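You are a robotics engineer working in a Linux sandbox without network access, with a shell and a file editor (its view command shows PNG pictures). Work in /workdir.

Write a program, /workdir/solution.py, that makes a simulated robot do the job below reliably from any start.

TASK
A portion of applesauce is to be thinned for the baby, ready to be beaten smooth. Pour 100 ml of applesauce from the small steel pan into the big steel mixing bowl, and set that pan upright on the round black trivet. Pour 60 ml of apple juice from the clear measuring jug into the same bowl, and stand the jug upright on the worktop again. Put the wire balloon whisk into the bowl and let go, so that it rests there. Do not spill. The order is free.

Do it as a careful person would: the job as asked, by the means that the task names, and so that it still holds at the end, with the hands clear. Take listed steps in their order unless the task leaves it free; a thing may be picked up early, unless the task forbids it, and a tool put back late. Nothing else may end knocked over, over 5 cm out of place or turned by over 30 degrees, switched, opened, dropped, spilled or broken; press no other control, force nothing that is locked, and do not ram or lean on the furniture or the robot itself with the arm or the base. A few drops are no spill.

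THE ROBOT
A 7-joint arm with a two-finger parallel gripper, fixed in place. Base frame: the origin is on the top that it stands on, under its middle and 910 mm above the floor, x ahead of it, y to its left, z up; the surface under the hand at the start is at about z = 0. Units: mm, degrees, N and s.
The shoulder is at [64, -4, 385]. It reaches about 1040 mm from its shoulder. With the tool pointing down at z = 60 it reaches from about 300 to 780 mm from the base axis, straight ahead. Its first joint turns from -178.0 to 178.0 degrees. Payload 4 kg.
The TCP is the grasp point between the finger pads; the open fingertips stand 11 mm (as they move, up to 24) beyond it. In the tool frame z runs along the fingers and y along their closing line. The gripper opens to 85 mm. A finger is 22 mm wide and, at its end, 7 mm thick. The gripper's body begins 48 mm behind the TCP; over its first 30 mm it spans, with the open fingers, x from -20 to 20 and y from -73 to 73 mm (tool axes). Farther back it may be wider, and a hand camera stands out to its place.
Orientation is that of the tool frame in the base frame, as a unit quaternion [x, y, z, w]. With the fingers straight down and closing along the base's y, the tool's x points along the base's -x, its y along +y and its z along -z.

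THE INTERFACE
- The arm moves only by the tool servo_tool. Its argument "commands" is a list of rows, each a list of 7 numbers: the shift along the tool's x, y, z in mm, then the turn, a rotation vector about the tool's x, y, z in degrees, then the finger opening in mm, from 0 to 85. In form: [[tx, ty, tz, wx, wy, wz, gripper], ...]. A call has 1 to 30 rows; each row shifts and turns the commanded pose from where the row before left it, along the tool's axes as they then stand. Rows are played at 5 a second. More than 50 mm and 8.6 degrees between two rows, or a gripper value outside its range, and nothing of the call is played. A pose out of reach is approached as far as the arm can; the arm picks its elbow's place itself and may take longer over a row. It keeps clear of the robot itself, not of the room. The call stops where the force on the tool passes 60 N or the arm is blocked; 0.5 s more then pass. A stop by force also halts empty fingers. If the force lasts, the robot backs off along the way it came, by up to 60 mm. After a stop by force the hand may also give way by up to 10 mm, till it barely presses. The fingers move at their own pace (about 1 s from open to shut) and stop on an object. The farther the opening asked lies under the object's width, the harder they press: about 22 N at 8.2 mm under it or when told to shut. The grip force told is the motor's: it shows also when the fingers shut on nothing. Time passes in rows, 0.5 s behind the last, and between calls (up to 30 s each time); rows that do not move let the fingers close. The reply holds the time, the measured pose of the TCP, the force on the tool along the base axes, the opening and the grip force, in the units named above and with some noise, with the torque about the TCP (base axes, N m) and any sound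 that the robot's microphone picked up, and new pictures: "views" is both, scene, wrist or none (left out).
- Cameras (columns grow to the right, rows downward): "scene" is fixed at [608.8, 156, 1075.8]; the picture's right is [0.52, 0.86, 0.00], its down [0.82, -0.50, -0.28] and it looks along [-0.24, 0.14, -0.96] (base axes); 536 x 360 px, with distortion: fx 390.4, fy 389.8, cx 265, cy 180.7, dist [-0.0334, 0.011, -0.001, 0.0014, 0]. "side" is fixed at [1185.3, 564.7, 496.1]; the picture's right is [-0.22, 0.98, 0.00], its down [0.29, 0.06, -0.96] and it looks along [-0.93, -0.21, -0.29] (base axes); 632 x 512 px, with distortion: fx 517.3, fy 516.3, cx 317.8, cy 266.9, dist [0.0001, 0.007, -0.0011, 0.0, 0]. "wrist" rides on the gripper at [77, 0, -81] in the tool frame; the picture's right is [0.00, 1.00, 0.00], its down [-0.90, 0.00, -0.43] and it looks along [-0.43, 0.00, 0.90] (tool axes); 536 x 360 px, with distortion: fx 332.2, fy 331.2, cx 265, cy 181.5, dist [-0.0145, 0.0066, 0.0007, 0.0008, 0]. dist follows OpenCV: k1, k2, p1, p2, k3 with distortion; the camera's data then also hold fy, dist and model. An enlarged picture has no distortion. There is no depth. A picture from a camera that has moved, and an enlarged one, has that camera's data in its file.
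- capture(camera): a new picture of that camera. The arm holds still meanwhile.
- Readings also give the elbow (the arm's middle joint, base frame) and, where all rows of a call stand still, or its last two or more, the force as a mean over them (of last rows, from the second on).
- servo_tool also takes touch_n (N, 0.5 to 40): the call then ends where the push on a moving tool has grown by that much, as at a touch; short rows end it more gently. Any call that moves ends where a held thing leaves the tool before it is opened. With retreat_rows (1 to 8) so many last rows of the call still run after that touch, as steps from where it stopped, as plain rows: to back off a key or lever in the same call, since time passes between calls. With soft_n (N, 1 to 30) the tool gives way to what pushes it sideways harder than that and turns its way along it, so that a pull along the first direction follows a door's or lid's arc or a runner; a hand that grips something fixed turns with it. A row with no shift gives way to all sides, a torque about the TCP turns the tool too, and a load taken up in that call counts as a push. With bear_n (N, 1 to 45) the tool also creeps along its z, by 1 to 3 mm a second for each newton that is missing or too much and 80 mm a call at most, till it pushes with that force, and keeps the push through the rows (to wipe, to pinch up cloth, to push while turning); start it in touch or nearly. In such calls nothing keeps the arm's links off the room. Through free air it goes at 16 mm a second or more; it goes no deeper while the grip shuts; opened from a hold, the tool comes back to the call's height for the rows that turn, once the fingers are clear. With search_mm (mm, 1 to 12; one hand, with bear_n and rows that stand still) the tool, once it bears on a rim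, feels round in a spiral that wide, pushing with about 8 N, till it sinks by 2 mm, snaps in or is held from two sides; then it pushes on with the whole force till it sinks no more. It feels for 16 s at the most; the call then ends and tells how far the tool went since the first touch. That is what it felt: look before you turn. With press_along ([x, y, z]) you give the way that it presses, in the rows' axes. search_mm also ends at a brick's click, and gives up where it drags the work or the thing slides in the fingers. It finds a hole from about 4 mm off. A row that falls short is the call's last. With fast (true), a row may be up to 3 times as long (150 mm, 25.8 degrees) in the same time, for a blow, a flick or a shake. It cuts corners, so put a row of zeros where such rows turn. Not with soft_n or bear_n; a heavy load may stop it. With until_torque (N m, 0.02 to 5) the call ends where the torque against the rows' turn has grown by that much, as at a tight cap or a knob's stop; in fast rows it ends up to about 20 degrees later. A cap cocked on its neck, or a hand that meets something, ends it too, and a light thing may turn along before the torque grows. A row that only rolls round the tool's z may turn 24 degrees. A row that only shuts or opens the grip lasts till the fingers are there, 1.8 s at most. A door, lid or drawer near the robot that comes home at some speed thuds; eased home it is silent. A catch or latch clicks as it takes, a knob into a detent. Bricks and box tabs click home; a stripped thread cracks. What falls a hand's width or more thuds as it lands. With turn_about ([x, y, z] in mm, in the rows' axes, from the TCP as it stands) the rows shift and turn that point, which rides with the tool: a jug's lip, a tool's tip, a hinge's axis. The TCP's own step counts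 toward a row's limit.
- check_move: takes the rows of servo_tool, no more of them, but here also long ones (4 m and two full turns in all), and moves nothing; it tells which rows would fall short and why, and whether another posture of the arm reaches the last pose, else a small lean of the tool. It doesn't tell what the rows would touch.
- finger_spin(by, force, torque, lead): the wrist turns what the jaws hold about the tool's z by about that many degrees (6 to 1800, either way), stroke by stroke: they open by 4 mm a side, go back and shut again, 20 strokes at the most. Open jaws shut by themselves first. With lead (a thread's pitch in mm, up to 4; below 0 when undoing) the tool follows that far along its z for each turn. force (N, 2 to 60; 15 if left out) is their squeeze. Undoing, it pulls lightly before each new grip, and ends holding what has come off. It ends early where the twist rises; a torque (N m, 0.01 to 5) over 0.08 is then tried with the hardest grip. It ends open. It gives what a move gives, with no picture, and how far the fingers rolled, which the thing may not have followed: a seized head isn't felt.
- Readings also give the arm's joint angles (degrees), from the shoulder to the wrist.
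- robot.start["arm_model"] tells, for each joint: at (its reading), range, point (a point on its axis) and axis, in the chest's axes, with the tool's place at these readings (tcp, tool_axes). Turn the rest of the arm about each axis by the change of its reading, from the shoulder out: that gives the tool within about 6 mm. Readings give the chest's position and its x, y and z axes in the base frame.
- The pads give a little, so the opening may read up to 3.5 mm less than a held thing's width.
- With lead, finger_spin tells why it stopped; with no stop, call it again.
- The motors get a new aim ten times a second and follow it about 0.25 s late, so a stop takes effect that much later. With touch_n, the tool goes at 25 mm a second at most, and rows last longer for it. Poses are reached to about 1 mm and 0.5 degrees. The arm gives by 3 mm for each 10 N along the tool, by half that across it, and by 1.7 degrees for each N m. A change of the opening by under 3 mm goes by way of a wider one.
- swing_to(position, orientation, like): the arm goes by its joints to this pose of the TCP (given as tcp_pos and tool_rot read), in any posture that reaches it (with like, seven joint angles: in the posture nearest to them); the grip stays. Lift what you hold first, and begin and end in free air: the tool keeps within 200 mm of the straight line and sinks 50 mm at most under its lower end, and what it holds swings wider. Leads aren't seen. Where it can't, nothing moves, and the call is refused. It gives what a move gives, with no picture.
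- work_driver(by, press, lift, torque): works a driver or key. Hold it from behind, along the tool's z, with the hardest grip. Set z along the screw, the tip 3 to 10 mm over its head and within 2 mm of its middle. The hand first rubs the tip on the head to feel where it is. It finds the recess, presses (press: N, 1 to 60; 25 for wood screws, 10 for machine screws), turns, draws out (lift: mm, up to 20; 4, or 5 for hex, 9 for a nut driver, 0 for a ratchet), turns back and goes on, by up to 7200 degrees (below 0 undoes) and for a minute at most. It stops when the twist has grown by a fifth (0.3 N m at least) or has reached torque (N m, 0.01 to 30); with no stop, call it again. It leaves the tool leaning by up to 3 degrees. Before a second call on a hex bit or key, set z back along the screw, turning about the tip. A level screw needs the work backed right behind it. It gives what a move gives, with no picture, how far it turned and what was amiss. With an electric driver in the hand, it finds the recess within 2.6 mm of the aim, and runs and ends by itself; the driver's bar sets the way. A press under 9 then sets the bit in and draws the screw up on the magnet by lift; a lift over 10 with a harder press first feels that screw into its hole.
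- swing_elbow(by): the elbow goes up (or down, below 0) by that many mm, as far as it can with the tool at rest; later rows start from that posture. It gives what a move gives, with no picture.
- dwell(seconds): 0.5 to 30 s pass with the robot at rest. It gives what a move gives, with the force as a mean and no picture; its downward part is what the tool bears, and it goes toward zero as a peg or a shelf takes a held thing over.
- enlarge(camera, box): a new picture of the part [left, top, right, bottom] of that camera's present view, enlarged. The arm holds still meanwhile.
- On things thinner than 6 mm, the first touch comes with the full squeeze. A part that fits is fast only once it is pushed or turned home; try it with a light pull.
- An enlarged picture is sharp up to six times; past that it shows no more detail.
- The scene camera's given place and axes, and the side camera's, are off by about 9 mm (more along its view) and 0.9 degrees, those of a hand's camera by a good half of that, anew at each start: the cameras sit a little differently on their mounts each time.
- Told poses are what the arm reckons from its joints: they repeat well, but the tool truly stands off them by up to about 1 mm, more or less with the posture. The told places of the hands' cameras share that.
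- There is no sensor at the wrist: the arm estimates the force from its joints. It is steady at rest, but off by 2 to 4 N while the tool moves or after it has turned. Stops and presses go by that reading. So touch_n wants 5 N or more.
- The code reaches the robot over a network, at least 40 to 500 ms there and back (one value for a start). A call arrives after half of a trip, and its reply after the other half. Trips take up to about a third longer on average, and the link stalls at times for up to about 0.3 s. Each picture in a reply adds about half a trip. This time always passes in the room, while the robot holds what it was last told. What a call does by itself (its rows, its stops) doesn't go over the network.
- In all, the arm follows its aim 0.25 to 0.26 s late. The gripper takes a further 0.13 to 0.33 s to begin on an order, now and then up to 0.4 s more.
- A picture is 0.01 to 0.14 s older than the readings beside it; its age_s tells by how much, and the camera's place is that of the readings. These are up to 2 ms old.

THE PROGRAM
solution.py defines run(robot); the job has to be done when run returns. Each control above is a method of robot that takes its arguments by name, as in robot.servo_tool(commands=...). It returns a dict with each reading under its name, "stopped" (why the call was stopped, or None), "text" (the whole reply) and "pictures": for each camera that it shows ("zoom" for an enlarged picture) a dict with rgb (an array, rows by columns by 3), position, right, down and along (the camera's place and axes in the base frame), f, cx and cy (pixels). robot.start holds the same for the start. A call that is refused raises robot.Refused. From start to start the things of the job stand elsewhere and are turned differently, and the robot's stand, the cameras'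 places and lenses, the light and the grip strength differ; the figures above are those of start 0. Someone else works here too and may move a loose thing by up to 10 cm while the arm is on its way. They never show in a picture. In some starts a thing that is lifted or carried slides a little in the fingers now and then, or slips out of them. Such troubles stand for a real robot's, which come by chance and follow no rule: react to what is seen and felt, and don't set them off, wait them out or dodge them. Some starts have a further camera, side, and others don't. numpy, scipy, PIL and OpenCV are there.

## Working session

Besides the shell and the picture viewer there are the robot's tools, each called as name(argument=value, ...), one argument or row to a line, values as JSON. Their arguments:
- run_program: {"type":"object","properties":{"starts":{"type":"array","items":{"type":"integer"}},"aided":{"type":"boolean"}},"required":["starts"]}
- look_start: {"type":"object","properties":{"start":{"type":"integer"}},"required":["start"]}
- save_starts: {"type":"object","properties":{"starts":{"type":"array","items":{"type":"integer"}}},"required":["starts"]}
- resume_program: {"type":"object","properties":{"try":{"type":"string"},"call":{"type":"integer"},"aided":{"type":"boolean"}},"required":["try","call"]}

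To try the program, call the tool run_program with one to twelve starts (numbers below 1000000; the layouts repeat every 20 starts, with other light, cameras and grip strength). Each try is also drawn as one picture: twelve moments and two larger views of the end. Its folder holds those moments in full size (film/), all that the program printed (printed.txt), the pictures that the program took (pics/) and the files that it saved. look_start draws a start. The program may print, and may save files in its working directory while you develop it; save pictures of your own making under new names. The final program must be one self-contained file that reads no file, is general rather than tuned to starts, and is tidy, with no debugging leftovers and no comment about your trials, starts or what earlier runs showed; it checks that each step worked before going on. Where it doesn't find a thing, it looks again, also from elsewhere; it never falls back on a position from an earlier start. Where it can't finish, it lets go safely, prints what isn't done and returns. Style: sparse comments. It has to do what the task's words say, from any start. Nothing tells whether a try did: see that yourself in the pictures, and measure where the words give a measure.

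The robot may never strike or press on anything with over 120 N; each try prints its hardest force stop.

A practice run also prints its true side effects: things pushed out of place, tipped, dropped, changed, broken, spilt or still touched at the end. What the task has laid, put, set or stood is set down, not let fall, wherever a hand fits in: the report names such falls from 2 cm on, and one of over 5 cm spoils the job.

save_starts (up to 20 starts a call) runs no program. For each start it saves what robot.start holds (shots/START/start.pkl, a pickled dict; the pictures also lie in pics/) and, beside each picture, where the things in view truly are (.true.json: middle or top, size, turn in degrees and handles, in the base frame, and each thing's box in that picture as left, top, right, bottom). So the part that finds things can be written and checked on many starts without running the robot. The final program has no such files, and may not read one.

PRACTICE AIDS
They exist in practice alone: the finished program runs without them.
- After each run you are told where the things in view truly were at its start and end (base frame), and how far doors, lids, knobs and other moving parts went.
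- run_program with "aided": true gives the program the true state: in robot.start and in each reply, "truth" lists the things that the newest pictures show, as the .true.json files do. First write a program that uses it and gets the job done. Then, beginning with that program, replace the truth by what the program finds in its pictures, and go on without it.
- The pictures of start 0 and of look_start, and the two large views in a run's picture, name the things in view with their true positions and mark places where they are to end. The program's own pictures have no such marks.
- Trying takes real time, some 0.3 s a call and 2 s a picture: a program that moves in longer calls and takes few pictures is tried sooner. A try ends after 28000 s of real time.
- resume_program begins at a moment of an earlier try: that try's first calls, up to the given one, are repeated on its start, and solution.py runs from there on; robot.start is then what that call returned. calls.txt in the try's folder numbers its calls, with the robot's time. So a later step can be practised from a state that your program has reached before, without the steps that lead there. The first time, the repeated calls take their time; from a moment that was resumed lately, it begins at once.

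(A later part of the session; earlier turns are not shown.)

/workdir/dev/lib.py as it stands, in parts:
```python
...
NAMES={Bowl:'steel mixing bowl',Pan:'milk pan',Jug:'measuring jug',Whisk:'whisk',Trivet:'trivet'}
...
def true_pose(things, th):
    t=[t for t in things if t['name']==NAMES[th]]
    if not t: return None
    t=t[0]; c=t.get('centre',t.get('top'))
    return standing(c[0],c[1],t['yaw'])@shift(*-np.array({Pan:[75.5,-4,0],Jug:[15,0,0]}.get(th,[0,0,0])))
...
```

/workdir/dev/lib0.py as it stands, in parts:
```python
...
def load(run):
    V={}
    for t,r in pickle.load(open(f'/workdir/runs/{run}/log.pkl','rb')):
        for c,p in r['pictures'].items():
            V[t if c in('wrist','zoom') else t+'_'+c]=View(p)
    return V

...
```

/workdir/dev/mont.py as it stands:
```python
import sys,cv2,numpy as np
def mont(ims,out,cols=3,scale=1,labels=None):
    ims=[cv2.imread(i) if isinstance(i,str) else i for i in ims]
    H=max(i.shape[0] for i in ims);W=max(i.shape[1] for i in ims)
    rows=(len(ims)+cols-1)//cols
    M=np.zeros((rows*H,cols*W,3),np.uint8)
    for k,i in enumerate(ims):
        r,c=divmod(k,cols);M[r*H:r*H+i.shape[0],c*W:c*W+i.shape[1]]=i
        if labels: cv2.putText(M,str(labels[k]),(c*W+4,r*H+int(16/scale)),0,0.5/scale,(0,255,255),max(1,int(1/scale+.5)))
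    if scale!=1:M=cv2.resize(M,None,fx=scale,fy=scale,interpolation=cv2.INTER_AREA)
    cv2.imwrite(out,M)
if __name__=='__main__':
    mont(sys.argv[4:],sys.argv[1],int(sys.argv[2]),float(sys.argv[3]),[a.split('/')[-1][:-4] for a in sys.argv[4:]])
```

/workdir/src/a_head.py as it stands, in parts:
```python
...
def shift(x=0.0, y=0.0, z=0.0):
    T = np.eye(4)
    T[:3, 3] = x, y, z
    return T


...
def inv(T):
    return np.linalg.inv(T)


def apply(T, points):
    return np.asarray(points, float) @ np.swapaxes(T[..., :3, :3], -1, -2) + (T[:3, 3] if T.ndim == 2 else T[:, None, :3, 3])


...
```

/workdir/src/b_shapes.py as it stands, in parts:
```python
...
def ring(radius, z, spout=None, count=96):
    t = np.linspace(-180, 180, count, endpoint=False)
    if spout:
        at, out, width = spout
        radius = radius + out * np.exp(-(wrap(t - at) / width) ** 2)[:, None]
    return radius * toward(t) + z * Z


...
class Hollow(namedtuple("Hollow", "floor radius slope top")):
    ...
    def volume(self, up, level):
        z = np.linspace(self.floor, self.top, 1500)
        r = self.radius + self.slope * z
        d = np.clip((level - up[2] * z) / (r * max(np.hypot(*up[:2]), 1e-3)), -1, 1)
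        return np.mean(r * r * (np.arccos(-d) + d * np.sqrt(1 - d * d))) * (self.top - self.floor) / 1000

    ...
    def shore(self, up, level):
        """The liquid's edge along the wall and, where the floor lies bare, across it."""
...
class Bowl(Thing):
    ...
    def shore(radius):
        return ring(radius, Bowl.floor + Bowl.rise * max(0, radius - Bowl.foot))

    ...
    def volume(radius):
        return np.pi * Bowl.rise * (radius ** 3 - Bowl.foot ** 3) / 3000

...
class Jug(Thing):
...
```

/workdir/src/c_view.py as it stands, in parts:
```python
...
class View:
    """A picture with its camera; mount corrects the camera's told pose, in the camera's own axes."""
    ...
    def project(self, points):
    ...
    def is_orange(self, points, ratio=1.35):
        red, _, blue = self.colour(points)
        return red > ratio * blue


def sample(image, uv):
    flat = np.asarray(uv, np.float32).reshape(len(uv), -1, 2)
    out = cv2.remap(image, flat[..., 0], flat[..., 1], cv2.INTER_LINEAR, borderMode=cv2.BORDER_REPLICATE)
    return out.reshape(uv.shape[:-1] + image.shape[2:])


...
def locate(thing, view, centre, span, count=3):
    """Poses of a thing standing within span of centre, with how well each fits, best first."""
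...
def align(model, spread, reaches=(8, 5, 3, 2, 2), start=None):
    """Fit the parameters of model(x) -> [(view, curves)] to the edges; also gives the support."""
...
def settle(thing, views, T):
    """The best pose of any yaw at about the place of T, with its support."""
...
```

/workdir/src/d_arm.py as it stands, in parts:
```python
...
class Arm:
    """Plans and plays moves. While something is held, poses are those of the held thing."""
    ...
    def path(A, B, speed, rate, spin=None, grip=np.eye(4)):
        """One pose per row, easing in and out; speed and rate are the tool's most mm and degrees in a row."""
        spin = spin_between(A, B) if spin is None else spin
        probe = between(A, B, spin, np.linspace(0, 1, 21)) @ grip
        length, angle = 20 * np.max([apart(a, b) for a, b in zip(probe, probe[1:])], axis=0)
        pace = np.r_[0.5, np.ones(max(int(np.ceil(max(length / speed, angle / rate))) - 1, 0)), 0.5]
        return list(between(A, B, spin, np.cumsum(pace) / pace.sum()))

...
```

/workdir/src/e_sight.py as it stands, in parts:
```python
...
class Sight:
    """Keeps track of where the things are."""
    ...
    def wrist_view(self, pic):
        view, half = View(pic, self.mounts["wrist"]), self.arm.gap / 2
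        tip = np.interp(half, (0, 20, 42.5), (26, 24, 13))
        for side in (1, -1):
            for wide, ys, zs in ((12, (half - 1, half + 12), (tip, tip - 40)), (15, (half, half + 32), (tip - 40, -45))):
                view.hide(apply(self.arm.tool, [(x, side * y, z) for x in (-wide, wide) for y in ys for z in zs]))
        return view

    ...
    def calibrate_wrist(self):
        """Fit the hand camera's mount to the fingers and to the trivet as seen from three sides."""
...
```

View /tmp/m7.png

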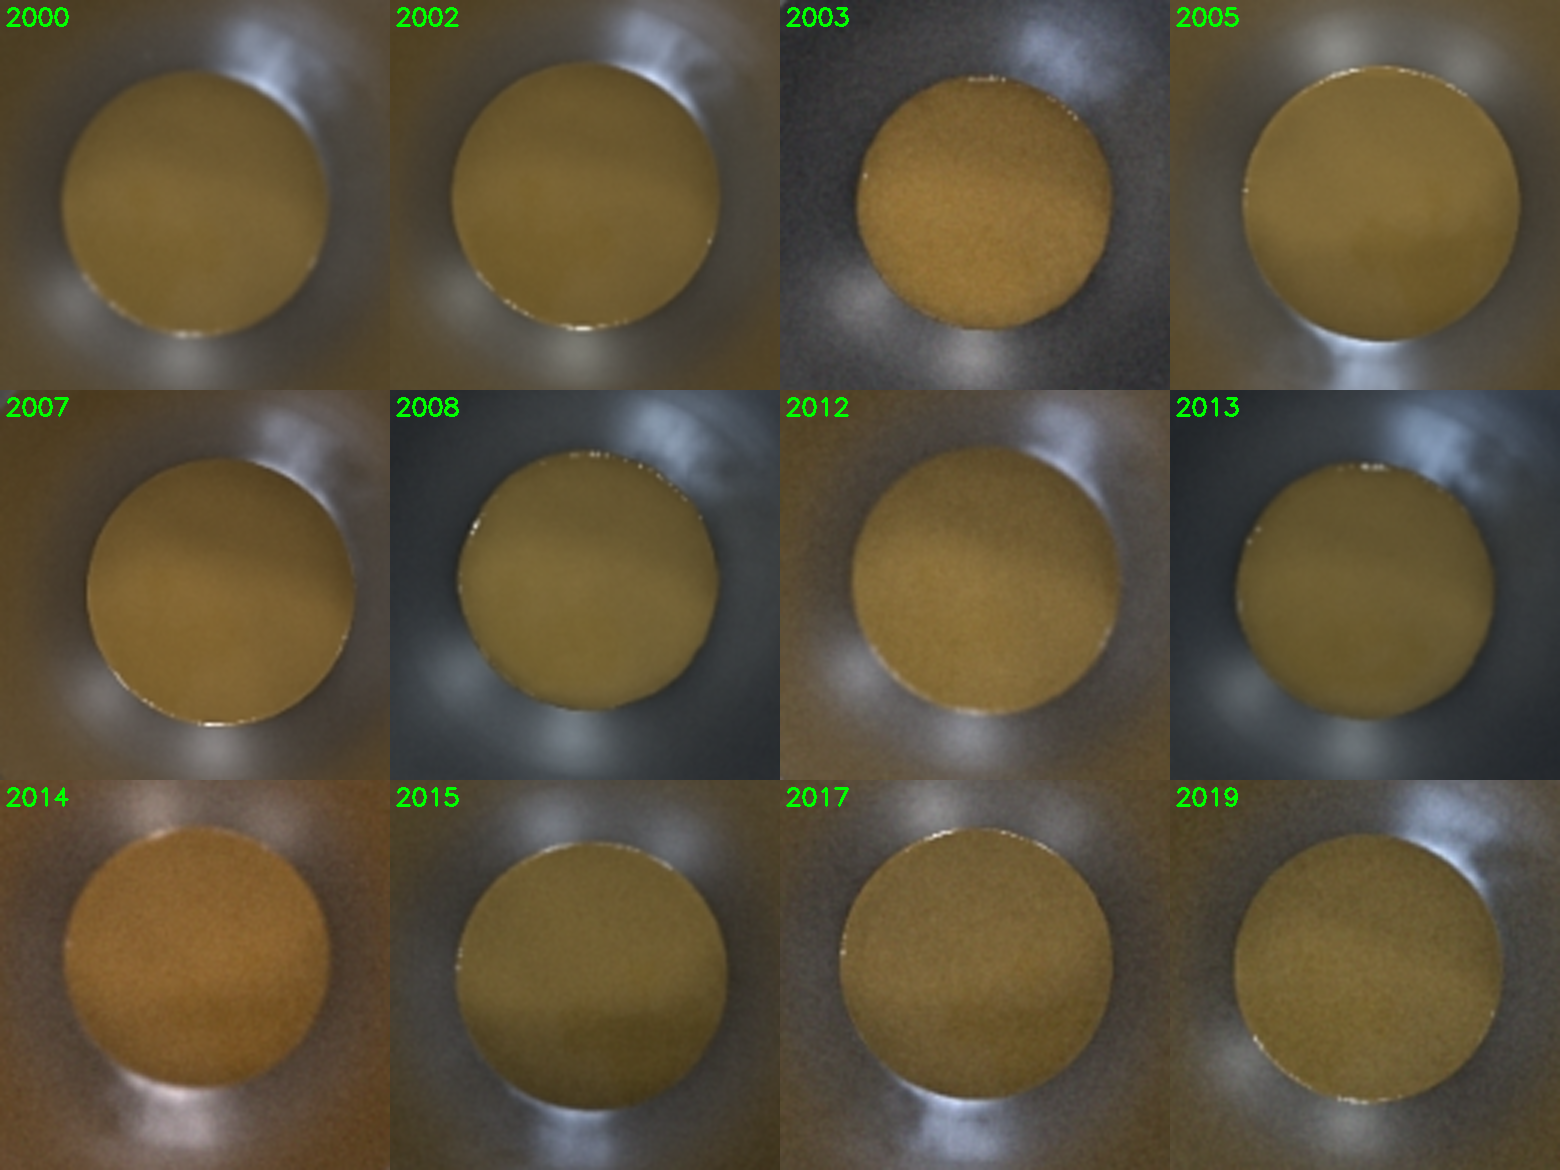

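run_program(
  starts=[3001,3004,3006,3009,3010,3011,3016,3018,3020,3033,3048,3055],
)

```text
start 3001: the program ran to its end; ended at 437 s after 147 calls; force stops 0; side effects: none; picture: runs/028_start3001/film.png
truly, at the start (base frame, mm): milk pan middle [428.0, 18.0, 49.0], turned 25.0 degrees; steel mixing bowl middle [310.0, 390.0, 63.0], turned -90.0 degrees; trivet top [130.0, 610.0, 18.0], turned -90.0 degrees; measuring jug middle [410.0, 690.0, 73.0], turned -103.0 degrees; main worktop top [110.0, 114.0, 0.0], turned -90.0 degrees; whisk middle [503.0, 397.0, 27.0], turned -80.0 degrees; trivet middle [130.0, 610.0, 9.0], turned -90.0 degrees; potato masher middle [-76.0, 500.0, 29.0], turned -90.0 degrees; hand blender middle [-9.0, 279.0, 30.0], turned 112.0 degrees
truly, at the end (base frame, mm): milk pan middle [116.0, 537.0, 67.0], turned -100.0 degrees; steel mixing bowl middle [310.0, 390.0, 63.0], turned -90.0 degrees; trivet top [130.0, 610.0, 18.0], turned -90.0 degrees; measuring jug middle [332.0, 632.0, 73.0], turned -132.0 degrees; main worktop top [110.0, 114.0, 0.0], turned -90.0 degrees; whisk middle [338.0, 436.0, 98.0], turned -121.0 degrees
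truly, parts that move: front right burner knob turns from 0 (shut) to 245 (open) degrees: 230 at the start, 230 to 230 on the way, 230 at the end; blender button slides from 0 (shut) to 3 (open) mm: -0 at the start, -0 to -0 on the way, -0 at the end; back right burner knob turns from 0 (shut) to 245 (open) degrees: 0 at the start, 0 to 0 on the way, 0 at the end; blender rotor turns from 0 (shut) to 360 (open) degrees: 0 at the start, 0 to 0 on the way, 0 at the end; dial turns from 0 (shut) to 355 (open) degrees: 0 at the start, 0 to 0 on the way, 0 at the end
applesauce in the bowl: 103 ml (measured)
apple juice in the bowl: 42 ml
apple juice in the bowl: 60 ml

start 3004: the program ran to its end; ended at 384 s after 143 calls; force stops 0; side effects: none; picture: runs/028_start3004/film.png
truly, at the start (base frame, mm): milk pan middle [476.0, 49.0, 49.0], turned -94.0 degrees; steel mixing bowl middle [310.0, 390.0, 63.0], turned -90.0 degrees; trivet top [130.0, 610.0, 18.0], turned -90.0 degrees; measuring jug middle [409.0, 678.0, 73.0], turned -91.0 degrees; whisk middle [510.0, 420.0, 27.0], turned -90.0 degrees; blender plug middle [220.0, 53.0, 69.0], turned 180.0 degrees
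truly, at the end (base frame, mm): milk pan middle [111.0, 541.0, 67.0], turned -104.0 degrees; steel mixing bowl middle [310.0, 390.0, 63.0], turned -90.0 degrees; trivet top [130.0, 610.0, 18.0], turned -90.0 degrees; measuring jug middle [342.0, 629.0, 73.0], turned -120.0 degrees; main worktop top [110.0, 114.0, 0.0], turned -90.0 degrees; whisk middle [340.0, 435.0, 98.0], turned -121.0 degrees; blender rotor middle [157.0, 346.0, 32.0], turned to 0.0 degrees (shut 0.0, open 360.0)
truly, parts that move: front right burner knob turns from 0 (shut) to 245 (open) degrees: 230 at the start, 230 to 230 on the way, 230 at the end; blender rotor turns from 0 (shut) to 360 (open) degrees: 0 at the start, 0 to 0 on the way, 0 at the end; back right burner knob turns from 0 (shut) to 245 (open) degrees: 0 at the start, 0 to 0 on the way, 0 at the end; blender button slides from 0 (shut) to 3 (open) mm: -0 at the start, -0 to -0 on the way, -0 at the end; dial turns from 0 (shut) to 355 (open) degrees: 0 at the start, 0 to 0 on the way, 0 at the end
applesauce in the bowl: 101 ml (measured)
apple juice in the bowl: 39 ml
apple juice in the bowl: 58 ml
whisk: the whisk is no longer where it was

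start 3006: the program ran to its end; ended at 388 s after 150 calls; force stops 0; side effects: none; picture: runs/028_start3006/film.png
truly, at the start (base frame, mm): milk pan middle [463.0, 28.0, 49.0], turned -86.0 degrees; steel mixing bowl middle [310.0, 390.0, 63.0], turned -90.0 degrees; trivet top [130.0, 610.0, 18.0], turned -90.0 degrees; measuring jug middle [460.0, 682.0, 73.0], turned 155.0 degrees; main worktop top [110.0, 114.0, 0.0], turned -90.0 degrees; whisk middle [510.0, 420.0, 27.0], turned -90.0 degrees; blender plug middle [220.0, 53.0, 69.0], turned 180.0 degrees
truly, at the end (base frame, mm): milk pan middle [115.0, 537.0, 67.0], turned -100.0 degrees; steel mixing bowl middle [310.0, 390.0, 63.0], turned -90.0 degrees; trivet top [130.0, 610.0, 18.0], turned -90.0 degrees; measuring jug middle [342.0, 626.0, 73.0], turned -120.0 degrees; main worktop top [110.0, 114.0, 0.0], turned -90.0 degrees; whisk middle [328.0, 441.0, 98.0], turned -107.0 degrees; blender rotor middle [157.0, 346.0, 32.0], turned to 0.0 degrees (shut 0.0, open 360.0)
truly, parts that move: front right burner knob turns from 0 (shut) to 245 (open) degrees: 230 at the start, 230 to 230 on the way, 230 at the end; back right burner knob turns from 0 (shut) to 245 (open) degrees: 0 at the start, 0 to 0 on the way, 0 at the end; blender rotor turns from 0 (shut) to 360 (open) degrees: 0 at the start, 0 to 0 on the way, 0 at the end; blender button slides from 0 (shut) to 3 (open) mm: -0 at the start, -0 to -0 on the way, -0 at the end; dial turns from 0 (shut) to 355 (open) degrees: 0 at the start, 0 to 0 on the way, 0 at the end
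applesauce in the bowl: 103 ml (measured)
apple juice in the bowl: 43 ml
apple juice in the bowl: 57 ml

start 3009: the program ran to its end; ended at 543 s after 166 calls; force stops 0; side effects: none; picture: runs/028_start3009/film.png
truly, at the start (base frame, mm): milk pan middle [474.0, 58.0, 49.0], turned 79.0 degrees; steel mixing bowl middle [310.0, 390.0, 63.0], turned -90.0 degrees; trivet top [130.0, 610.0, 18.0], turned -90.0 degrees; measuring jug middle [472.0, 726.0, 73.0], turned -62.0 degrees; whisk middle [510.0, 420.0, 27.0], turned -90.0 degrees; blender plug middle [220.0, 53.0, 69.0], turned 180.0 degrees
truly, at the end (base frame, mm): milk pan middle [110.0, 538.0, 67.0], turned -104.0 degrees; steel mixing bowl middle [310.0, 390.0, 63.0], turned -90.0 degrees; trivet top [130.0, 610.0, 18.0], turned -90.0 degrees; measuring jug middle [340.0, 632.0, 73.0], turned -120.0 degrees; main worktop top [110.0, 114.0, 0.0], turned -90.0 degrees; whisk middle [339.0, 435.0, 98.0], turned -121.0 degrees; blender rotor middle [157.0, 346.0, 32.0], turned to 0.0 degrees (shut 0.0, open 360.0)
truly, parts that move: front right burner knob turns from 0 (shut) to 245 (open) degrees: 230 at the start, 230 to 230 on the way, 230 at the end; blender rotor turns from 0 (shut) to 360 (open) degrees: 0 at the start, 0 to 0 on the way, 0 at the end; blender button slides from 0 (shut) to 3 (open) mm: -0 at the start, -0 to -0 on the way, -0 at the end; back right burner knob turns from 0 (shut) to 245 (open) degrees: 0 at the start, 0 to 0 on the way, 0 at the end; dial turns from 0 (shut) to 355 (open) degrees: 0 at the start, 0 to 0 on the way, 0 at the end
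applesauce in the bowl: 102 ml (measured)
apple juice in the bowl: 44 ml
apple juice in the bowl: 59 ml

start 3010: the program ran to its end; ended at 395 s after 150 calls; force stops 0; side effects: none; picture: runs/028_start3010/film.png
truly, at the start (base frame, mm): milk pan middle [430.0, 139.0, 49.0], turned -10.0 degrees; steel mixing bowl middle [310.0, 390.0, 63.0], turned -90.0 degrees; trivet top [130.0, 610.0, 18.0], turned -90.0 degrees; measuring jug middle [380.0, 715.0, 73.0], turned 46.0 degrees; main worktop top [110.0, 114.0, 0.0], turned -90.0 degrees; whisk middle [514.0, 436.0, 27.0], turned -78.0 degrees; potato masher middle [-76.0, 500.0, 29.0], turned -90.0 degrees; trivet middle [130.0, 610.0, 9.0], turned -90.0 degrees; hand blender middle [-9.0, 279.0, 30.0], turned 112.0 degrees
truly, at the end (base frame, mm): milk pan middle [110.0, 538.0, 67.0], turned -104.0 degrees; steel mixing bowl middle [310.0, 390.0, 63.0], turned -90.0 degrees; trivet top [130.0, 610.0, 18.0], turned -90.0 degrees; measuring jug middle [332.0, 634.0, 73.0], turned -120.0 degrees; main worktop top [110.0, 114.0, 0.0], turned -90.0 degrees; whisk middle [336.0, 436.0, 98.0], turned -121.0 degrees; blender rotor middle [157.0, 346.0, 32.0], turned to 0.0 degrees (shut 0.0, open 360.0)
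truly, parts that move: front right burner knob turns from 0 (shut) to 245 (open) degrees: 230 at the start, 230 to 230 on the way, 230 at the end; blender rotor turns from 0 (shut) to 360 (open) degrees: 0 at the start, 0 to 0 on the way, 0 at the end; blender button slides from 0 (shut) to 3 (open) mm: -0 at the start, -0 to -0 on the way, -0 at the end; back right burner knob turns from 0 (shut) to 245 (open) degrees: 0 at the start, 0 to 0 on the way, 0 at the end
applesauce in the bowl: 107 ml (measured)
apple juice in the bowl: 39 ml
apple juice in the bowl: 60 ml

start 3011: the program ran to its end; ended at 350 s after 132 calls; force stops 0; side effects: none; picture: runs/028_start3011/film.png
truly, at the start (base frame, mm): milk pan middle [405.0, 39.0, 49.0], turned -60.0 degrees; steel mixing bowl middle [310.0, 390.0, 63.0], turned -90.0 degrees; trivet top [130.0, 610.0, 18.0], turned -90.0 degrees; measuring jug middle [438.0, 726.0, 73.0], turned -130.0 degrees; main worktop top [110.0, 114.0, 0.0], turned -90.0 degrees; whisk middle [536.0, 391.0, 27.0], turned -86.0 degrees
truly, at the end (base frame, mm): milk pan middle [108.0, 540.0, 67.0], turned -104.0 degrees; steel mixing bowl middle [310.0, 390.0, 63.0], turned -90.0 degrees; trivet top [130.0, 610.0, 18.0], turned -90.0 degrees; measuring jug middle [342.0, 634.0, 73.0], turned -108.0 degrees; main worktop top [110.0, 114.0, 0.0], turned -90.0 degrees; whisk middle [337.0, 436.0, 98.0], turned -121.0 degrees; blender rotor middle [157.0, 346.0, 32.0], turned to 0.0 degrees (shut 0.0, open 360.0)
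truly, parts that move: front right burner knob turns from 0 (shut) to 245 (open) degrees: 230 at the start, 230 to 230 on the way, 230 at the end; blender button slides from 0 (shut) to 3 (open) mm: -0 at the start, -0 to -0 on the way, -0 at the end; blender rotor turns from 0 (shut) to 360 (open) degrees: 0 at the start, 0 to 0 on the way, 0 at the end; back right burner knob turns from 0 (shut) to 245 (open) degrees: 0 at the start, 0 to 0 on the way, 0 at the end; dial turns from 0 (shut) to 355 (open) degrees: 0 at the start, 0 to 0 on the way, 0 at the end
applesauce in the bowl: 106 ml (measured)
apple juice in the bowl: 45 ml
apple juice in the bowl: 59 ml

start 3016: the program ran to its end; ended at 442 s after 150 calls; force stops 0; side effects: none; picture: runs/028_start3016/film.png
truly, at the start (base frame, mm): milk pan middle [422.0, 104.0, 49.0], turned -180.0 degrees; steel mixing bowl middle [310.0, 440.0, 63.0], turned -90.0 degrees; trivet top [130.0, 660.0, 18.0], turned -90.0 degrees; measuring jug middle [433.0, 741.0, 73.0], turned -111.0 degrees; main worktop top [110.0, 164.0, 0.0], turned -90.0 degrees; whisk middle [510.0, 470.0, 27.0], turned -90.0 degrees; blender plug middle [220.0, 103.0, 69.0], turned 180.0 degrees; lid middle [250.0, -130.0, 93.0], turned -90.0 degrees
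truly, at the end (base frame, mm): milk pan middle [109.0, 589.0, 67.0], turned -104.0 degrees; steel mixing bowl middle [310.0, 440.0, 63.0], turned -90.0 degrees; trivet top [130.0, 660.0, 18.0], turned -90.0 degrees; measuring jug middle [341.0, 683.0, 73.0], turned -121.0 degrees; main worktop top [110.0, 164.0, 0.0], turned -90.0 degrees; whisk middle [325.0, 491.0, 98.0], turned -106.0 degrees; blender rotor middle [158.0, 396.0, 32.0], turned to 0.0 degrees (shut 0.0, open 360.0)
truly, parts that move: blender rotor turns from 0 (shut) to 360 (open) degrees: 0 at the start, 0 to 0 on the way, 0 at the end; front right burner knob turns from 0 (shut) to 245 (open) degrees: 230 at the start, 230 to 230 on the way, 230 at the end; blender button slides from 0 (shut) to 3 (open) mm: -0 at the start, -0 to -0 on the way, -0 at the end; back right burner knob turns from 0 (shut) to 245 (open) degrees: 0 at the start, 0 to 0 on the way, 0 at the end; dial turns from 0 (shut) to 355 (open) degrees: 0 at the start, 0 to 0 on the way, 0 at the end
applesauce in the bowl: 99 ml (measured)
apple juice in the bowl: 44 ml
apple juice in the bowl: 57 ml

start 3018: the program ran to its end; ended at 661 s after 215 calls; force stops 0; side effects: none; picture: runs/028_start3018/film.png
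truly, at the start (base frame, mm): milk pan middle [398.0, 28.0, 49.0], turned -70.0 degrees; steel mixing bowl middle [310.0, 390.0, 63.0], turned -90.0 degrees; trivet top [130.0, 610.0, 18.0], turned -90.0 degrees; measuring jug middle [421.0, 709.0, 73.0], turned -24.0 degrees; main worktop top [110.0, 114.0, 0.0], turned -90.0 degrees; whisk middle [510.0, 420.0, 27.0], turned -90.0 degrees; blender rotor middle [157.0, 346.0, 32.0], turned to 0.0 degrees (shut 0.0, open 360.0); potato masher middle [-76.0, 500.0, 29.0], turned -90.0 degrees; trivet middle [130.0, 610.0, 9.0], turned -90.0 degrees; hand blender middle [-9.0, 279.0, 30.0], turned 112.0 degrees
truly, at the end (base frame, mm): milk pan middle [112.0, 540.0, 67.0], turned -105.0 degrees; steel mixing bowl middle [310.0, 389.0, 63.0], turned -90.0 degrees; trivet top [130.0, 610.0, 18.0], turned -90.0 degrees; measuring jug middle [336.0, 632.0, 73.0], turned -108.0 degrees; main worktop top [110.0, 114.0, 0.0], turned -90.0 degrees; whisk middle [325.0, 440.0, 98.0], turned -105.0 degrees; blender rotor middle [157.0, 346.0, 32.0], turned to 0.0 degrees (shut 0.0, open 360.0)
truly, parts that move: blender rotor turns from 0 (shut) to 360 (open) degrees: 0 at the start, 0 to 0 on the way, 0 at the end; front right burner knob turns from 0 (shut) to 245 (open) degrees: 230 at the start, 230 to 230 on the way, 230 at the end; blender button slides from 0 (shut) to 3 (open) mm: -0 at the start, -0 to -0 on the way, -0 at the end; back right burner knob turns from 0 (shut) to 245 (open) degrees: 0 at the start, 0 to 0 on the way, 0 at the end; dial turns from 0 (shut) to 355 (open) degrees: 0 at the start, 0 to 0 on the way, 0 at the end
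applesauce: the pan slid in the fingers
applesauce in the bowl: 98 ml (measured)
apple_juice: the jug slipped out of the fingers
apple juice in the bowl: 44 ml
apple juice in the bowl: 65 ml

start 3020: the program ran to its end; ended at 633 s after 220 calls; force stops 0; side effects: none; picture: runs/028_start3020/film.png
truly, at the start (base frame, mm): milk pan middle [447.0, 140.0, 49.0], turned -167.0 degrees; steel mixing bowl middle [310.0, 390.0, 63.0], turned -90.0 degrees; trivet top [130.0, 610.0, 18.0], turned -90.0 degrees; measuring jug middle [368.0, 717.0, 73.0], turned 52.0 degrees; whisk middle [510.0, 420.0, 27.0], turned -90.0 degrees; blender rotor middle [157.0, 346.0, 32.0], turned to 0.0 degrees (shut 0.0, open 360.0); potato masher middle [-76.0, 500.0, 29.0], turned -90.0 degrees; trivet middle [130.0, 610.0, 9.0], turned -90.0 degrees; hand blender middle [-9.0, 279.0, 30.0], turned 112.0 degrees
truly, at the end (base frame, mm): milk pan middle [109.0, 540.0, 67.0], turned -104.0 degrees; steel mixing bowl middle [308.0, 389.0, 63.0], turned -89.0 degrees; trivet top [130.0, 610.0, 18.0], turned -90.0 degrees; measuring jug middle [334.0, 637.0, 73.0], turned -108.0 degrees; main worktop top [110.0, 114.0, 0.0], turned -90.0 degrees; whisk middle [325.0, 439.0, 98.0], turned -106.0 degrees; blender rotor middle [157.0, 346.0, 32.0], turned to 0.0 degrees (shut 0.0, open 360.0)
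truly, parts that move: blender rotor turns from 0 (shut) to 360 (open) degrees: 0 at the start, 0 to 0 on the way, 0 at the end; front right burner knob turns from 0 (shut) to 245 (open) degrees: 230 at the start, 230 to 230 on the way, 230 at the end; blender button slides from 0 (shut) to 3 (open) mm: -0 at the start, -0 to -0 on the way, -0 at the end; back right burner knob turns from 0 (shut) to 245 (open) degrees: 0 at the start, 0 to 0 on the way, 0 at the end; dial turns from 0 (shut) to 355 (open) degrees: 0 at the start, 0 to 0 on the way, 0 at the end
applesauce in the bowl: 94 ml (measured)
applesauce in the bowl: 104 ml (measured)
apple_juice: the jug slipped out of the fingers
apple juice in the bowl: 42 ml
apple juice in the bowl: 61 ml

start 3033: the program ran to its end; ended at 435 s after 156 calls; force stops 0; side effects: none; picture: runs/028_start3033/film.png
truly, at the start (base frame, mm): milk pan middle [442.0, 47.0, 49.0], turned -136.0 degrees; steel mixing bowl middle [310.0, 390.0, 63.0], turned -90.0 degrees; trivet top [210.0, 641.0, 18.0], turned -96.0 degrees; measuring jug middle [424.0, 704.0, 73.0], turned -89.0 degrees; main worktop top [110.0, 114.0, 0.0], turned -90.0 degrees; whisk middle [510.0, 420.0, 27.0], turned -90.0 degrees; blender plug middle [220.0, 53.0, 69.0], turned 180.0 degrees
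truly, at the end (base frame, mm): milk pan middle [169.0, 577.0, 67.0], turned -120.0 degrees; steel mixing bowl middle [310.0, 390.0, 63.0], turned -90.0 degrees; trivet top [210.0, 641.0, 18.0], turned -96.0 degrees; measuring jug middle [402.0, 692.0, 73.0], turned -144.0 degrees; main worktop top [110.0, 114.0, 0.0], turned -90.0 degrees; whisk middle [338.0, 436.0, 98.0], turned -121.0 degrees; blender rotor middle [157.0, 346.0, 32.0], turned to 0.0 degrees (shut 0.0, open 360.0)
truly, parts that move: front right burner knob turns from 0 (shut) to 245 (open) degrees: 230 at the start, 230 to 230 on the way, 230 at the end; blender rotor turns from 0 (shut) to 360 (open) degrees: 0 at the start, 0 to 0 on the way, 0 at the end; back right burner knob turns from 0 (shut) to 245 (open) degrees: 0 at the start, 0 to 0 on the way, 0 at the end; dial turns from 0 (shut) to 355 (open) degrees: 0 at the start, 0 to 0 on the way, 0 at the end; blender button slides from 0 (shut) to 3 (open) mm: -0 at the start, -0 to -0 on the way, -0 at the end
applesauce in the bowl: 106 ml (measured)
apple juice in the bowl: 13 ml
apple juice in the bowl: 47 ml
apple juice in the bowl: 46 ml
apple juice in the bowl: 61 ml

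start 3048: the program ran to its end; ended at 603 s after 184 calls; force stops 0; side effects: none; picture: runs/028_start3048/film.png
truly, at the start (base frame, mm): milk pan middle [433.0, 136.0, 49.0], turned 155.0 degrees; steel mixing bowl middle [310.0, 440.0, 63.0], turned -90.0 degrees; trivet top [130.0, 660.0, 18.0], turned -90.0 degrees; measuring jug middle [504.0, 772.0, 73.0], turned -2.0 degrees; main worktop top [110.0, 164.0, 0.0], turned -90.0 degrees; whisk middle [510.0, 470.0, 27.0], turned -90.0 degrees
truly, at the end (base frame, mm): milk pan middle [115.0, 588.0, 67.0], turned -101.0 degrees; steel mixing bowl middle [310.0, 440.0, 63.0], turned -90.0 degrees; trivet top [130.0, 660.0, 18.0], turned -90.0 degrees; measuring jug middle [330.0, 678.0, 73.0], turned -133.0 degrees; main worktop top [110.0, 164.0, 0.0], turned -90.0 degrees; whisk middle [328.0, 491.0, 98.0], turned -108.0 degrees; blender rotor middle [158.0, 396.0, 32.0], turned to 0.0 degrees (shut 0.0, open 360.0)
truly, parts that move: front right burner knob turns from 0 (shut) to 245 (open) degrees: 230 at the start, 230 to 230 on the way, 230 at the end; blender button slides from 0 (shut) to 3 (open) mm: -0 at the start, -0 to -0 on the way, -0 at the end; back right burner knob turns from 0 (shut) to 245 (open) degrees: 0 at the start, 0 to 0 on the way, 0 at the end; blender rotor turns from 0 (shut) to 360 (open) degrees: 0 at the start, 0 to 0 on the way, 0 at the end; dial turns from 0 (shut) to 355 (open) degrees: 0 at the start, 0 to 0 on the way, 0 at the end
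applesauce in the bowl: 97 ml (measured)
apple juice in the bowl: 41 ml
apple juice in the bowl: 62 ml

start 3055: the program ran to its end; ended at 468 s after 165 calls; force stops 0; side effects: none; picture: runs/028_start3055/film.png
truly, at the start (base frame, mm): milk pan middle [477.0, 3.0, 49.0], turned -101.0 degrees; steel mixing bowl middle [310.0, 390.0, 63.0], turned -90.0 degrees; trivet top [130.0, 610.0, 18.0], turned -90.0 degrees; measuring jug middle [379.0, 703.0, 73.0], turned 156.0 degrees; whisk middle [544.0, 502.0, 27.0], turned -90.0 degrees
truly, at the end (base frame, mm): milk pan middle [109.0, 539.0, 67.0], turned -104.0 degrees; steel mixing bowl middle [310.0, 390.0, 63.0], turned -90.0 degrees; trivet top [130.0, 610.0, 18.0], turned -90.0 degrees; measuring jug middle [342.0, 629.0, 73.0], turned -120.0 degrees; main worktop top [110.0, 114.0, 0.0], turned -90.0 degrees; whisk middle [257.0, 390.0, 98.0], turned 0.0 degrees; blender rotor middle [157.0, 346.0, 32.0], turned to 0.0 degrees (shut 0.0, open 360.0)
truly, parts that move: front right burner knob turns from 0 (shut) to 245 (open) degrees: 230 at the start, 230 to 230 on the way, 230 at the end; blender rotor turns from 0 (shut) to 360 (open) degrees: 0 at the start, 0 to 0 on the way, 0 at the end; blender button slides from 0 (shut) to 3 (open) mm: -0 at the start, -0 to -0 on the way, -0 at the end; back right burner knob turns from 0 (shut) to 245 (open) degrees: 0 at the start, 0 to 0 on the way, 0 at the end; dial turns from 0 (shut) to 355 (open) degrees: 0 at the start, 0 to 0 on the way, 0 at the end
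applesauce in the bowl: 105 ml (measured)
apple juice in the bowl: 43 ml
apple juice in the bowl: 55 ml
apple juice in the bowl: 63 ml
```

```bash
cd /workdir/dev; python3 t55.py 028; python3 t54.py 028; cat > t56.py <<'E'
from lib import *
d=f'../runs/{sys.argv[1]}/pics/'
Zs=sorted(glob.glob(d+'*zoom.png'))[1:]
print(Zs)
top=np.hstack([cv2.resize(cv2.imread(f),(340,227)) for f in Zs])
bot=np.hstack([cv2.resize(cv2.imread(d+'%03d_wrist.png'%(int(f.split('/')[-1][:3])-1)),(340,227)) for f in Zs])
cv2.imwrite('/tmp/m8.png',np.vstack([top,bot]))
E
python3 t56.py 028_start3033
```

```text
028_start3001 [(193, 0.84), (193, 0.85), (139, 0.84)]
028_start3004 [(191, 0.9), (192, 0.9), (141, 0.86)]
028_start3006 [(182, 0.78), (176, 0.78), (195, 0.8), (142, 0.83), (191, 0.47)]
028_start3009 [(167, 0.92), (187, 0.91), (187, 0.85), (136, 0.81)]
028_start3010 [(195, 0.9), (64, 0.89), (61, 0.87), (133, 0.88)]
028_start3011 [(127, 0.86), (197, 0.82), (141, 0.77)]
028_start3016 [(184, 0.86), (182, 0.85), (134, 0.88)]
028_start3018 [(122, 0.84), (122, 0.89), (190, 0.86), (194, 0.82), (187, 0.86), (129, 0.85), (39, 0.4)]
028_start3020 [(123, 0.9), (123, 0.9), (187, 0.93), (118, 0.86), (184, 0.91), (133, 0.86)]
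028_start3033 [(89, 0.94), (88, 0.96), (102, 0.87)]
028_start3048 [(204, 0.81), (134, 0.86), (224, 0.92), (222, 0.85), (166, 0.91)]
028_start3055 [(223, 0.8), (222, 0.86), (222, 0.87), (135, 0.88)]
028_start3001 [(102, 0.23), (144, 0.2), (169, 0.21)] ['103 ml (measured)', '42 ml', '60 ml']
028_start3004 [(99, 0.14), (153, 0.22), (153, 0.2), (165, 0.17)] ['101 ml (measured)', '39 ml', '58 ml', 'the whisk is no longer where it was']
028_start3006 [(101, 0.27), (126, 0.25), (135, 0.47)] ['103 ml (measured)', '43 ml', '57 ml']
028_start3009 [(99, 0.17), (152, 0.18), (164, 0.16)] ['102 ml (measured)', '44 ml', '59 ml']
028_start3010 [(103, 0.16), (135, 0.15), (141, 0.33)] ['107 ml (measured)', '39 ml', '60 ml']
028_start3011 [(103, 0.21), (156, 0.22), (168, 0.2)] ['106 ml (measured)', '45 ml', '59 ml']
028_start3016 [(99, 0.14), (149, 0.18), (163, 0.17)] ['99 ml (measured)', '44 ml', '57 ml']
028_start3018 [(101, 0.19), (100, 0.19), (137, 0.17), (141, 0.29)] ['the pan slid in the fingers', '98 ml (measured)', 'the jug slipped out of the fingers', '44 ml', '65 ml']
028_start3020 [(105, 0.14), (105, 0.16), (159, 0.17), (172, 0.18)] ['94 ml (measured)', '104 ml (measured)', 'the jug slipped out of the fingers', '42 ml', '61 ml']
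028_start3033 [(116, 0.18), (176, 0.17), (192, 0.19)] ['106 ml (measured)', '13 ml', '47 ml', '46 ml', '61 ml']
028_start3048 [(115, 0.16), (174, 0.22), (187, 0.16)] ['97 ml (measured)', '41 ml', '62 ml']
028_start3055 [(101, 0.18), (159, 0.21), (170, 0.17)] ['105 ml (measured)', '43 ml', '55 ml', '63 ml']
['../runs/028_start3033/pics/122_zoom.png', '../runs/028_start3033/pics/128_zoom.png', '../runs/028_start3033/pics/134_zoom.png', '../runs/028_start3033/pics/140_zoom.png', '../runs/028_start3033/pics/146_zoom.png']
```

View /tmp/m8.png

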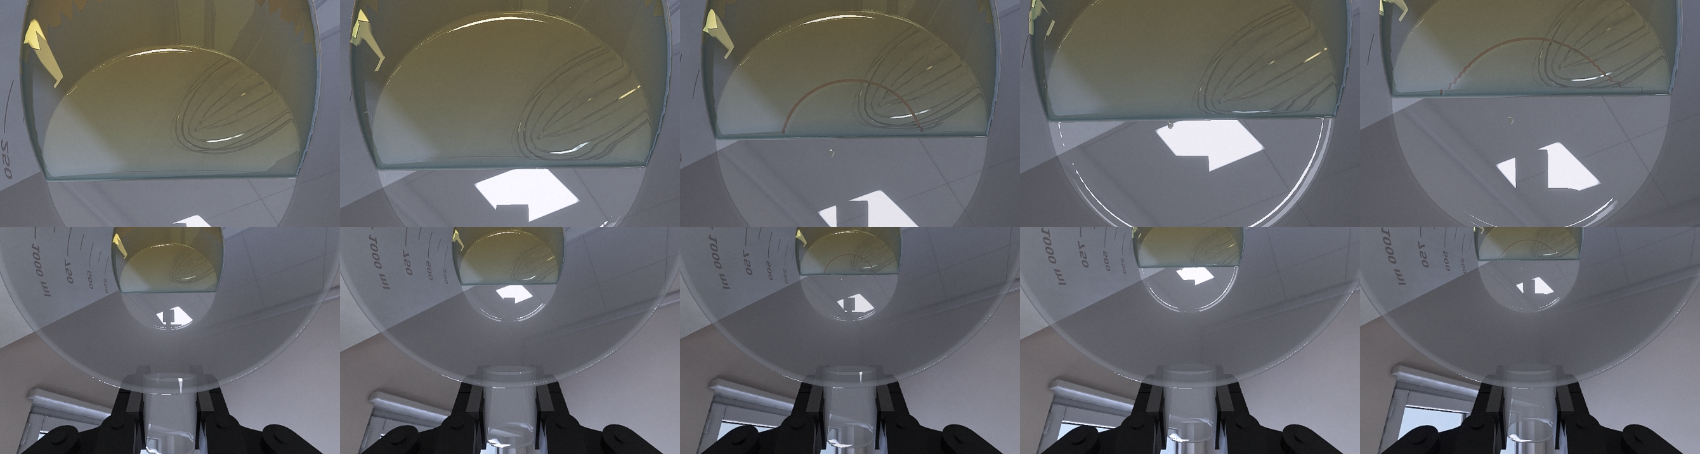

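save_starts(
  starts=[3001,3004,3006,3009,3010,3011,3016,3018,3020,3033,3048,3055],
)

```text
shots/3001: start.pkl, pics/000_scene.true.json, pics/000_wrist.true.json, pics/000_side.true.json
shots/3004: start.pkl, pics/000_scene.true.json, pics/000_wrist.true.json, pics/000_side.true.json
shots/3006: start.pkl, pics/000_scene.true.json, pics/000_wrist.true.json, pics/000_side.true.json
shots/3009: start.pkl, pics/000_scene.true.json, pics/000_wrist.true.json, pics/000_side.true.json
shots/3010: start.pkl, pics/000_scene.true.json, pics/000_wrist.true.json, pics/000_side.true.json
shots/3011: start.pkl, pics/000_scene.true.json, pics/000_wrist.true.json, pics/000_side.true.json
shots/3016: start.pkl, pics/000_scene.true.json, pics/000_wrist.true.json, pics/000_side.true.json
shots/3018: start.pkl, pics/000_scene.true.json, pics/000_wrist.true.json, pics/000_side.true.json
shots/3020: start.pkl, pics/000_scene.true.json, pics/000_wrist.true.json, pics/000_side.true.json
shots/3033: start.pkl, pics/000_scene.true.json, pics/000_wrist.true.json, pics/000_side.true.json
shots/3048: start.pkl, pics/000_scene.true.json, pics/000_wrist.true.json, pics/000_side.true.json
shots/3055: start.pkl, pics/000_scene.true.json, pics/000_wrist.true.json, pics/000_side.true.json
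```

save_starts(
  starts=[2000,2002,2003,2005,2007,2008,2012,2013,2014,2015,2017,2019],
)

```text
shots/2000: start.pkl, pics/000_scene.true.json, pics/000_wrist.true.json, pics/000_side.true.json
shots/2002: start.pkl, pics/000_scene.true.json, pics/000_wrist.true.json, pics/000_side.true.json
shots/2003: start.pkl, pics/000_scene.true.json, pics/000_wrist.true.json, pics/000_side.true.json
shots/2005: start.pkl, pics/000_scene.true.json, pics/000_wrist.true.json, pics/000_side.true.json
shots/2007: start.pkl, pics/000_scene.true.json, pics/000_wrist.true.json, pics/000_side.true.json
shots/2008: start.pkl, pics/000_scene.true.json, pics/000_wrist.true.json, pics/000_side.true.json
shots/2012: start.pkl, pics/000_scene.true.json, pics/000_wrist.true.json, pics/000_side.true.json
shots/2013: start.pkl, pics/000_scene.true.json, pics/000_wrist.true.json, pics/000_side.true.json
shots/2014: start.pkl, pics/000_scene.true.json, pics/000_wrist.true.json, pics/000_side.true.json
shots/2015: start.pkl, pics/000_scene.true.json, pics/000_wrist.true.json, pics/000_side.true.json
shots/2017: start.pkl, pics/000_scene.true.json, pics/000_wrist.true.json, pics/000_side.true.json
shots/2019: start.pkl, pics/000_scene.true.json, pics/000_wrist.true.json, pics/000_side.true.json
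```

```bash
cd /workdir/dev; cat > t57.py <<'E'
# calibrated cross-check of amounts from the pictures of a final-build run
from lib import *
import os
from PIL import Image
def pic(f):
    d=json.load(open(f[:-3]+'json')); d['rgb']=np.array(Image.open(f).convert('RGB')); return d
def pool(view,bowl):
    radii=np.arange(45,90,0.1)
    colours=sample(view.smooth,view.project(apply(bowl,[Bowl.shore(r) for r in radii])))
    orange=np.maximum.accumulate(colours[::-1]@(1,0,-1))[::-1]
    edge=radii[ndimage.gaussian_filter1d(orange,8,axis=0,order=1).argmin(0)]
    c=least_squares(lambda x:ring(1,1)@x-edge,np.median(edge)*Z,loss='cauchy',f_scale=.4)
    return round(Bowl.volume(c.x[2]))
def calibrated(d):
    n=int(d.split('start')[1]); st=pickle.load(open(f'../shots/{n}/start.pkl','rb'))
    tr=json.load(open(f'../shots/{n%20}/pics/000_scene.true.json'))['things']; W={th:true_pose(tr,th) for th in NAMES}
    class R: start=st
    A=Arm(R); S=Sight(R,A); F=sorted(glob.glob(d+'/pics/*wrist.png')); it=iter(F[1:]); cam=S.camera.copy()
    def look():
        p=pic(next(it)); A.tool=View(p).told@inv(cam); return S.wrist_view(p)
    S.look=look; S.aim=lambda *a:None
    def find(th):
        v=look(); S.places[th]=locate(th,v,W[th][:3,3],100)[0][0]; return v
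    S.find=find; S.calibrate_wrist()
    return S,W,F
if __name__=='__main__':
  for d in sorted(glob.glob(f'../runs/{sys.argv[1]}')):
    try: S,W,F=calibrated(d)
    except Exception as e: print(d,e); continue
    b=W[Bowl]; out=[]; jug=[]; prev=None
    for f in F:
        j=json.load(open(f[:-3]+'json')); p,a=np.array(j['position']),np.array(j['along'])
        if p[2]>490 and np.linalg.norm(p+420*a-apply(b,(0,0,110)))<35:
            v=View(pic(f),S.mounts['wrist'])
            if v.is_orange(apply(b,Bowl.shore(44))): out.append(pool(v,b))
        c=p+300*a
        if abs(c[2]-110)<3 and c[1]>b[1,3]+170 and c[0]>280:
            v,v0=View(pic(f),S.mounts['wrist']),View(pic(prev),S.mounts['wrist']); r=locate(Jug,v,c*(1,1,0),40,1)
            if r and r[0][1]>.55:
                T=settle(Jug,[v0,v],r[0][0])[0]
                def f2(z):
                    x,_=align(lambda x:[(w,[apply(T@shift(x[0],x[1]),ring(47.3+.0654*(x[2]+z),z+x[2]))]) for w in (v,v0)],[2,2,50],(3,2,2)); return z+x[2],_
                jug.append(round(Jug.hollow.volume(Z,max((f2(z) for z in (14,20,26)),key=lambda t:t[1])[0])))
        prev=f
    P=[l.split(': ')[-1].strip() for l in open(d+'/printed.txt') if ' ml' in l]
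    print(os.path.basename(d),'bowl',out[:-1],'jug',jug,'printed',[p for p in P if '(' in p][-1][:6],P[-1],S.mounts['wrist'][:3,3])
E
export OMP_NUM_THREADS=1 OPENBLAS_NUM_THREADS=1
(python3 t57.py '027_*' > /tmp/a.txt & python3 t57.py '028_*' > /tmp/b.txt; wait); cat /tmp/a.txt /tmp/b.txt
```

```text
027_start2000 bowl [103, 155] jug [172, 173, 175, 118] printed 99 ml  57 ml [-0.34 -3.22 -4.81]
027_start2002 bowl [103, 155] jug [175, 176, 170, 121] printed 102 ml 58 ml [-3.74 -2.82 -1.87]
027_start2003 bowl [101, 130] jug [85, 172, 174, 119] printed 102 ml 59 ml [ -1.    -2.7  -10.07]
027_start2005 bowl [102, 160] jug [168, 170, 173, 114] printed 101 ml 60 ml [-0.68 -6.   12.72]
027_start2007 bowl [100, 154] jug [164, 165, 172, 110] printed 101 ml 59 ml [-7.05 -5.77 -0.48]
027_start2008 bowl [101, 129] jug [165, 164, 164, 164, 110] printed 103 ml 58 ml [-4.01 -3.38  0.8 ]
027_start2012 bowl [102, 159] jug [166, 164, 169, 109] printed 103 ml 61 ml [-3.3  -2.37 -2.62]
027_start2013 bowl [98, 129] jug [168, 168, 111] printed 99 ml  63 ml [ 1.77 -6.11 -2.97]
027_start2014 bowl [101, 157] jug [172, 171, 118] printed 100 ml 63 ml [-0.38  4.9  -9.22]
027_start2015 bowl [108, 165] jug [164, 164, 164, 107] printed 107 ml 60 ml [-6.15 -1.92 -0.6 ]
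027_start2017 bowl [100, 158] jug [171, 169, 170, 111] printed 100 ml 58 ml [-0.98  3.02  6.71]
027_start2019 bowl [101, 158] jug [171, 172, 174, 115] printed 102 ml 62 ml [-2.24 -1.2  -1.55]
028_start3001 bowl [102, 159] jug [173, 171, 116] printed 103 ml 60 ml [-0.75 -1.33 -5.93]
028_start3004 bowl [99, 154, 154] jug [171, 169, 113] printed 101 ml 58 ml [-0.55 -4.74  3.66]
028_start3006 bowl [101, 127] jug [172, 172, 168, 122] printed 103 ml 57 ml [-3.01 -6.77 -4.45]
028_start3009 bowl [99, 153] jug [172, 173, 165, 114] printed 102 ml 59 ml [ 1.09 -0.36 -4.66]
028_start3010 bowl [103, 135] jug [168, 170, 171, 111] printed 107 ml 60 ml [ 0.98 -0.49  5.47]
028_start3011 bowl [104, 157] jug [167, 164, 110] printed 106 ml 59 ml [ 0.26 -1.88 -1.11]
028_start3016 bowl [99, 150] jug [170, 172, 113] printed 99 ml  57 ml [-2.1   3.89 -1.72]
028_start3018 bowl [100, 100, 137] jug [170, 174, 169, 177, 171, 107] printed 98 ml  65 ml [-2.03  3.4   0.79]
028_start3020 bowl [105, 106, 161] jug [171, 172, 177, 175, 176, 116] printed 104 ml 61 ml [ 4.39 -3.34 -1.66]
028_start3033 bowl [104, 162] jug [164, 164, 103] printed 106 ml 61 ml [0.67 1.35 9.05]
028_start3048 bowl [101, 157] jug [173, 169, 169, 168, 110] printed 97 ml  62 ml [-1.4   1.67  8.71]
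028_start3055 bowl [102, 159] jug [172, 172, 170, 112] printed 105 ml 63 ml [-2.96  2.01  5.34]
```

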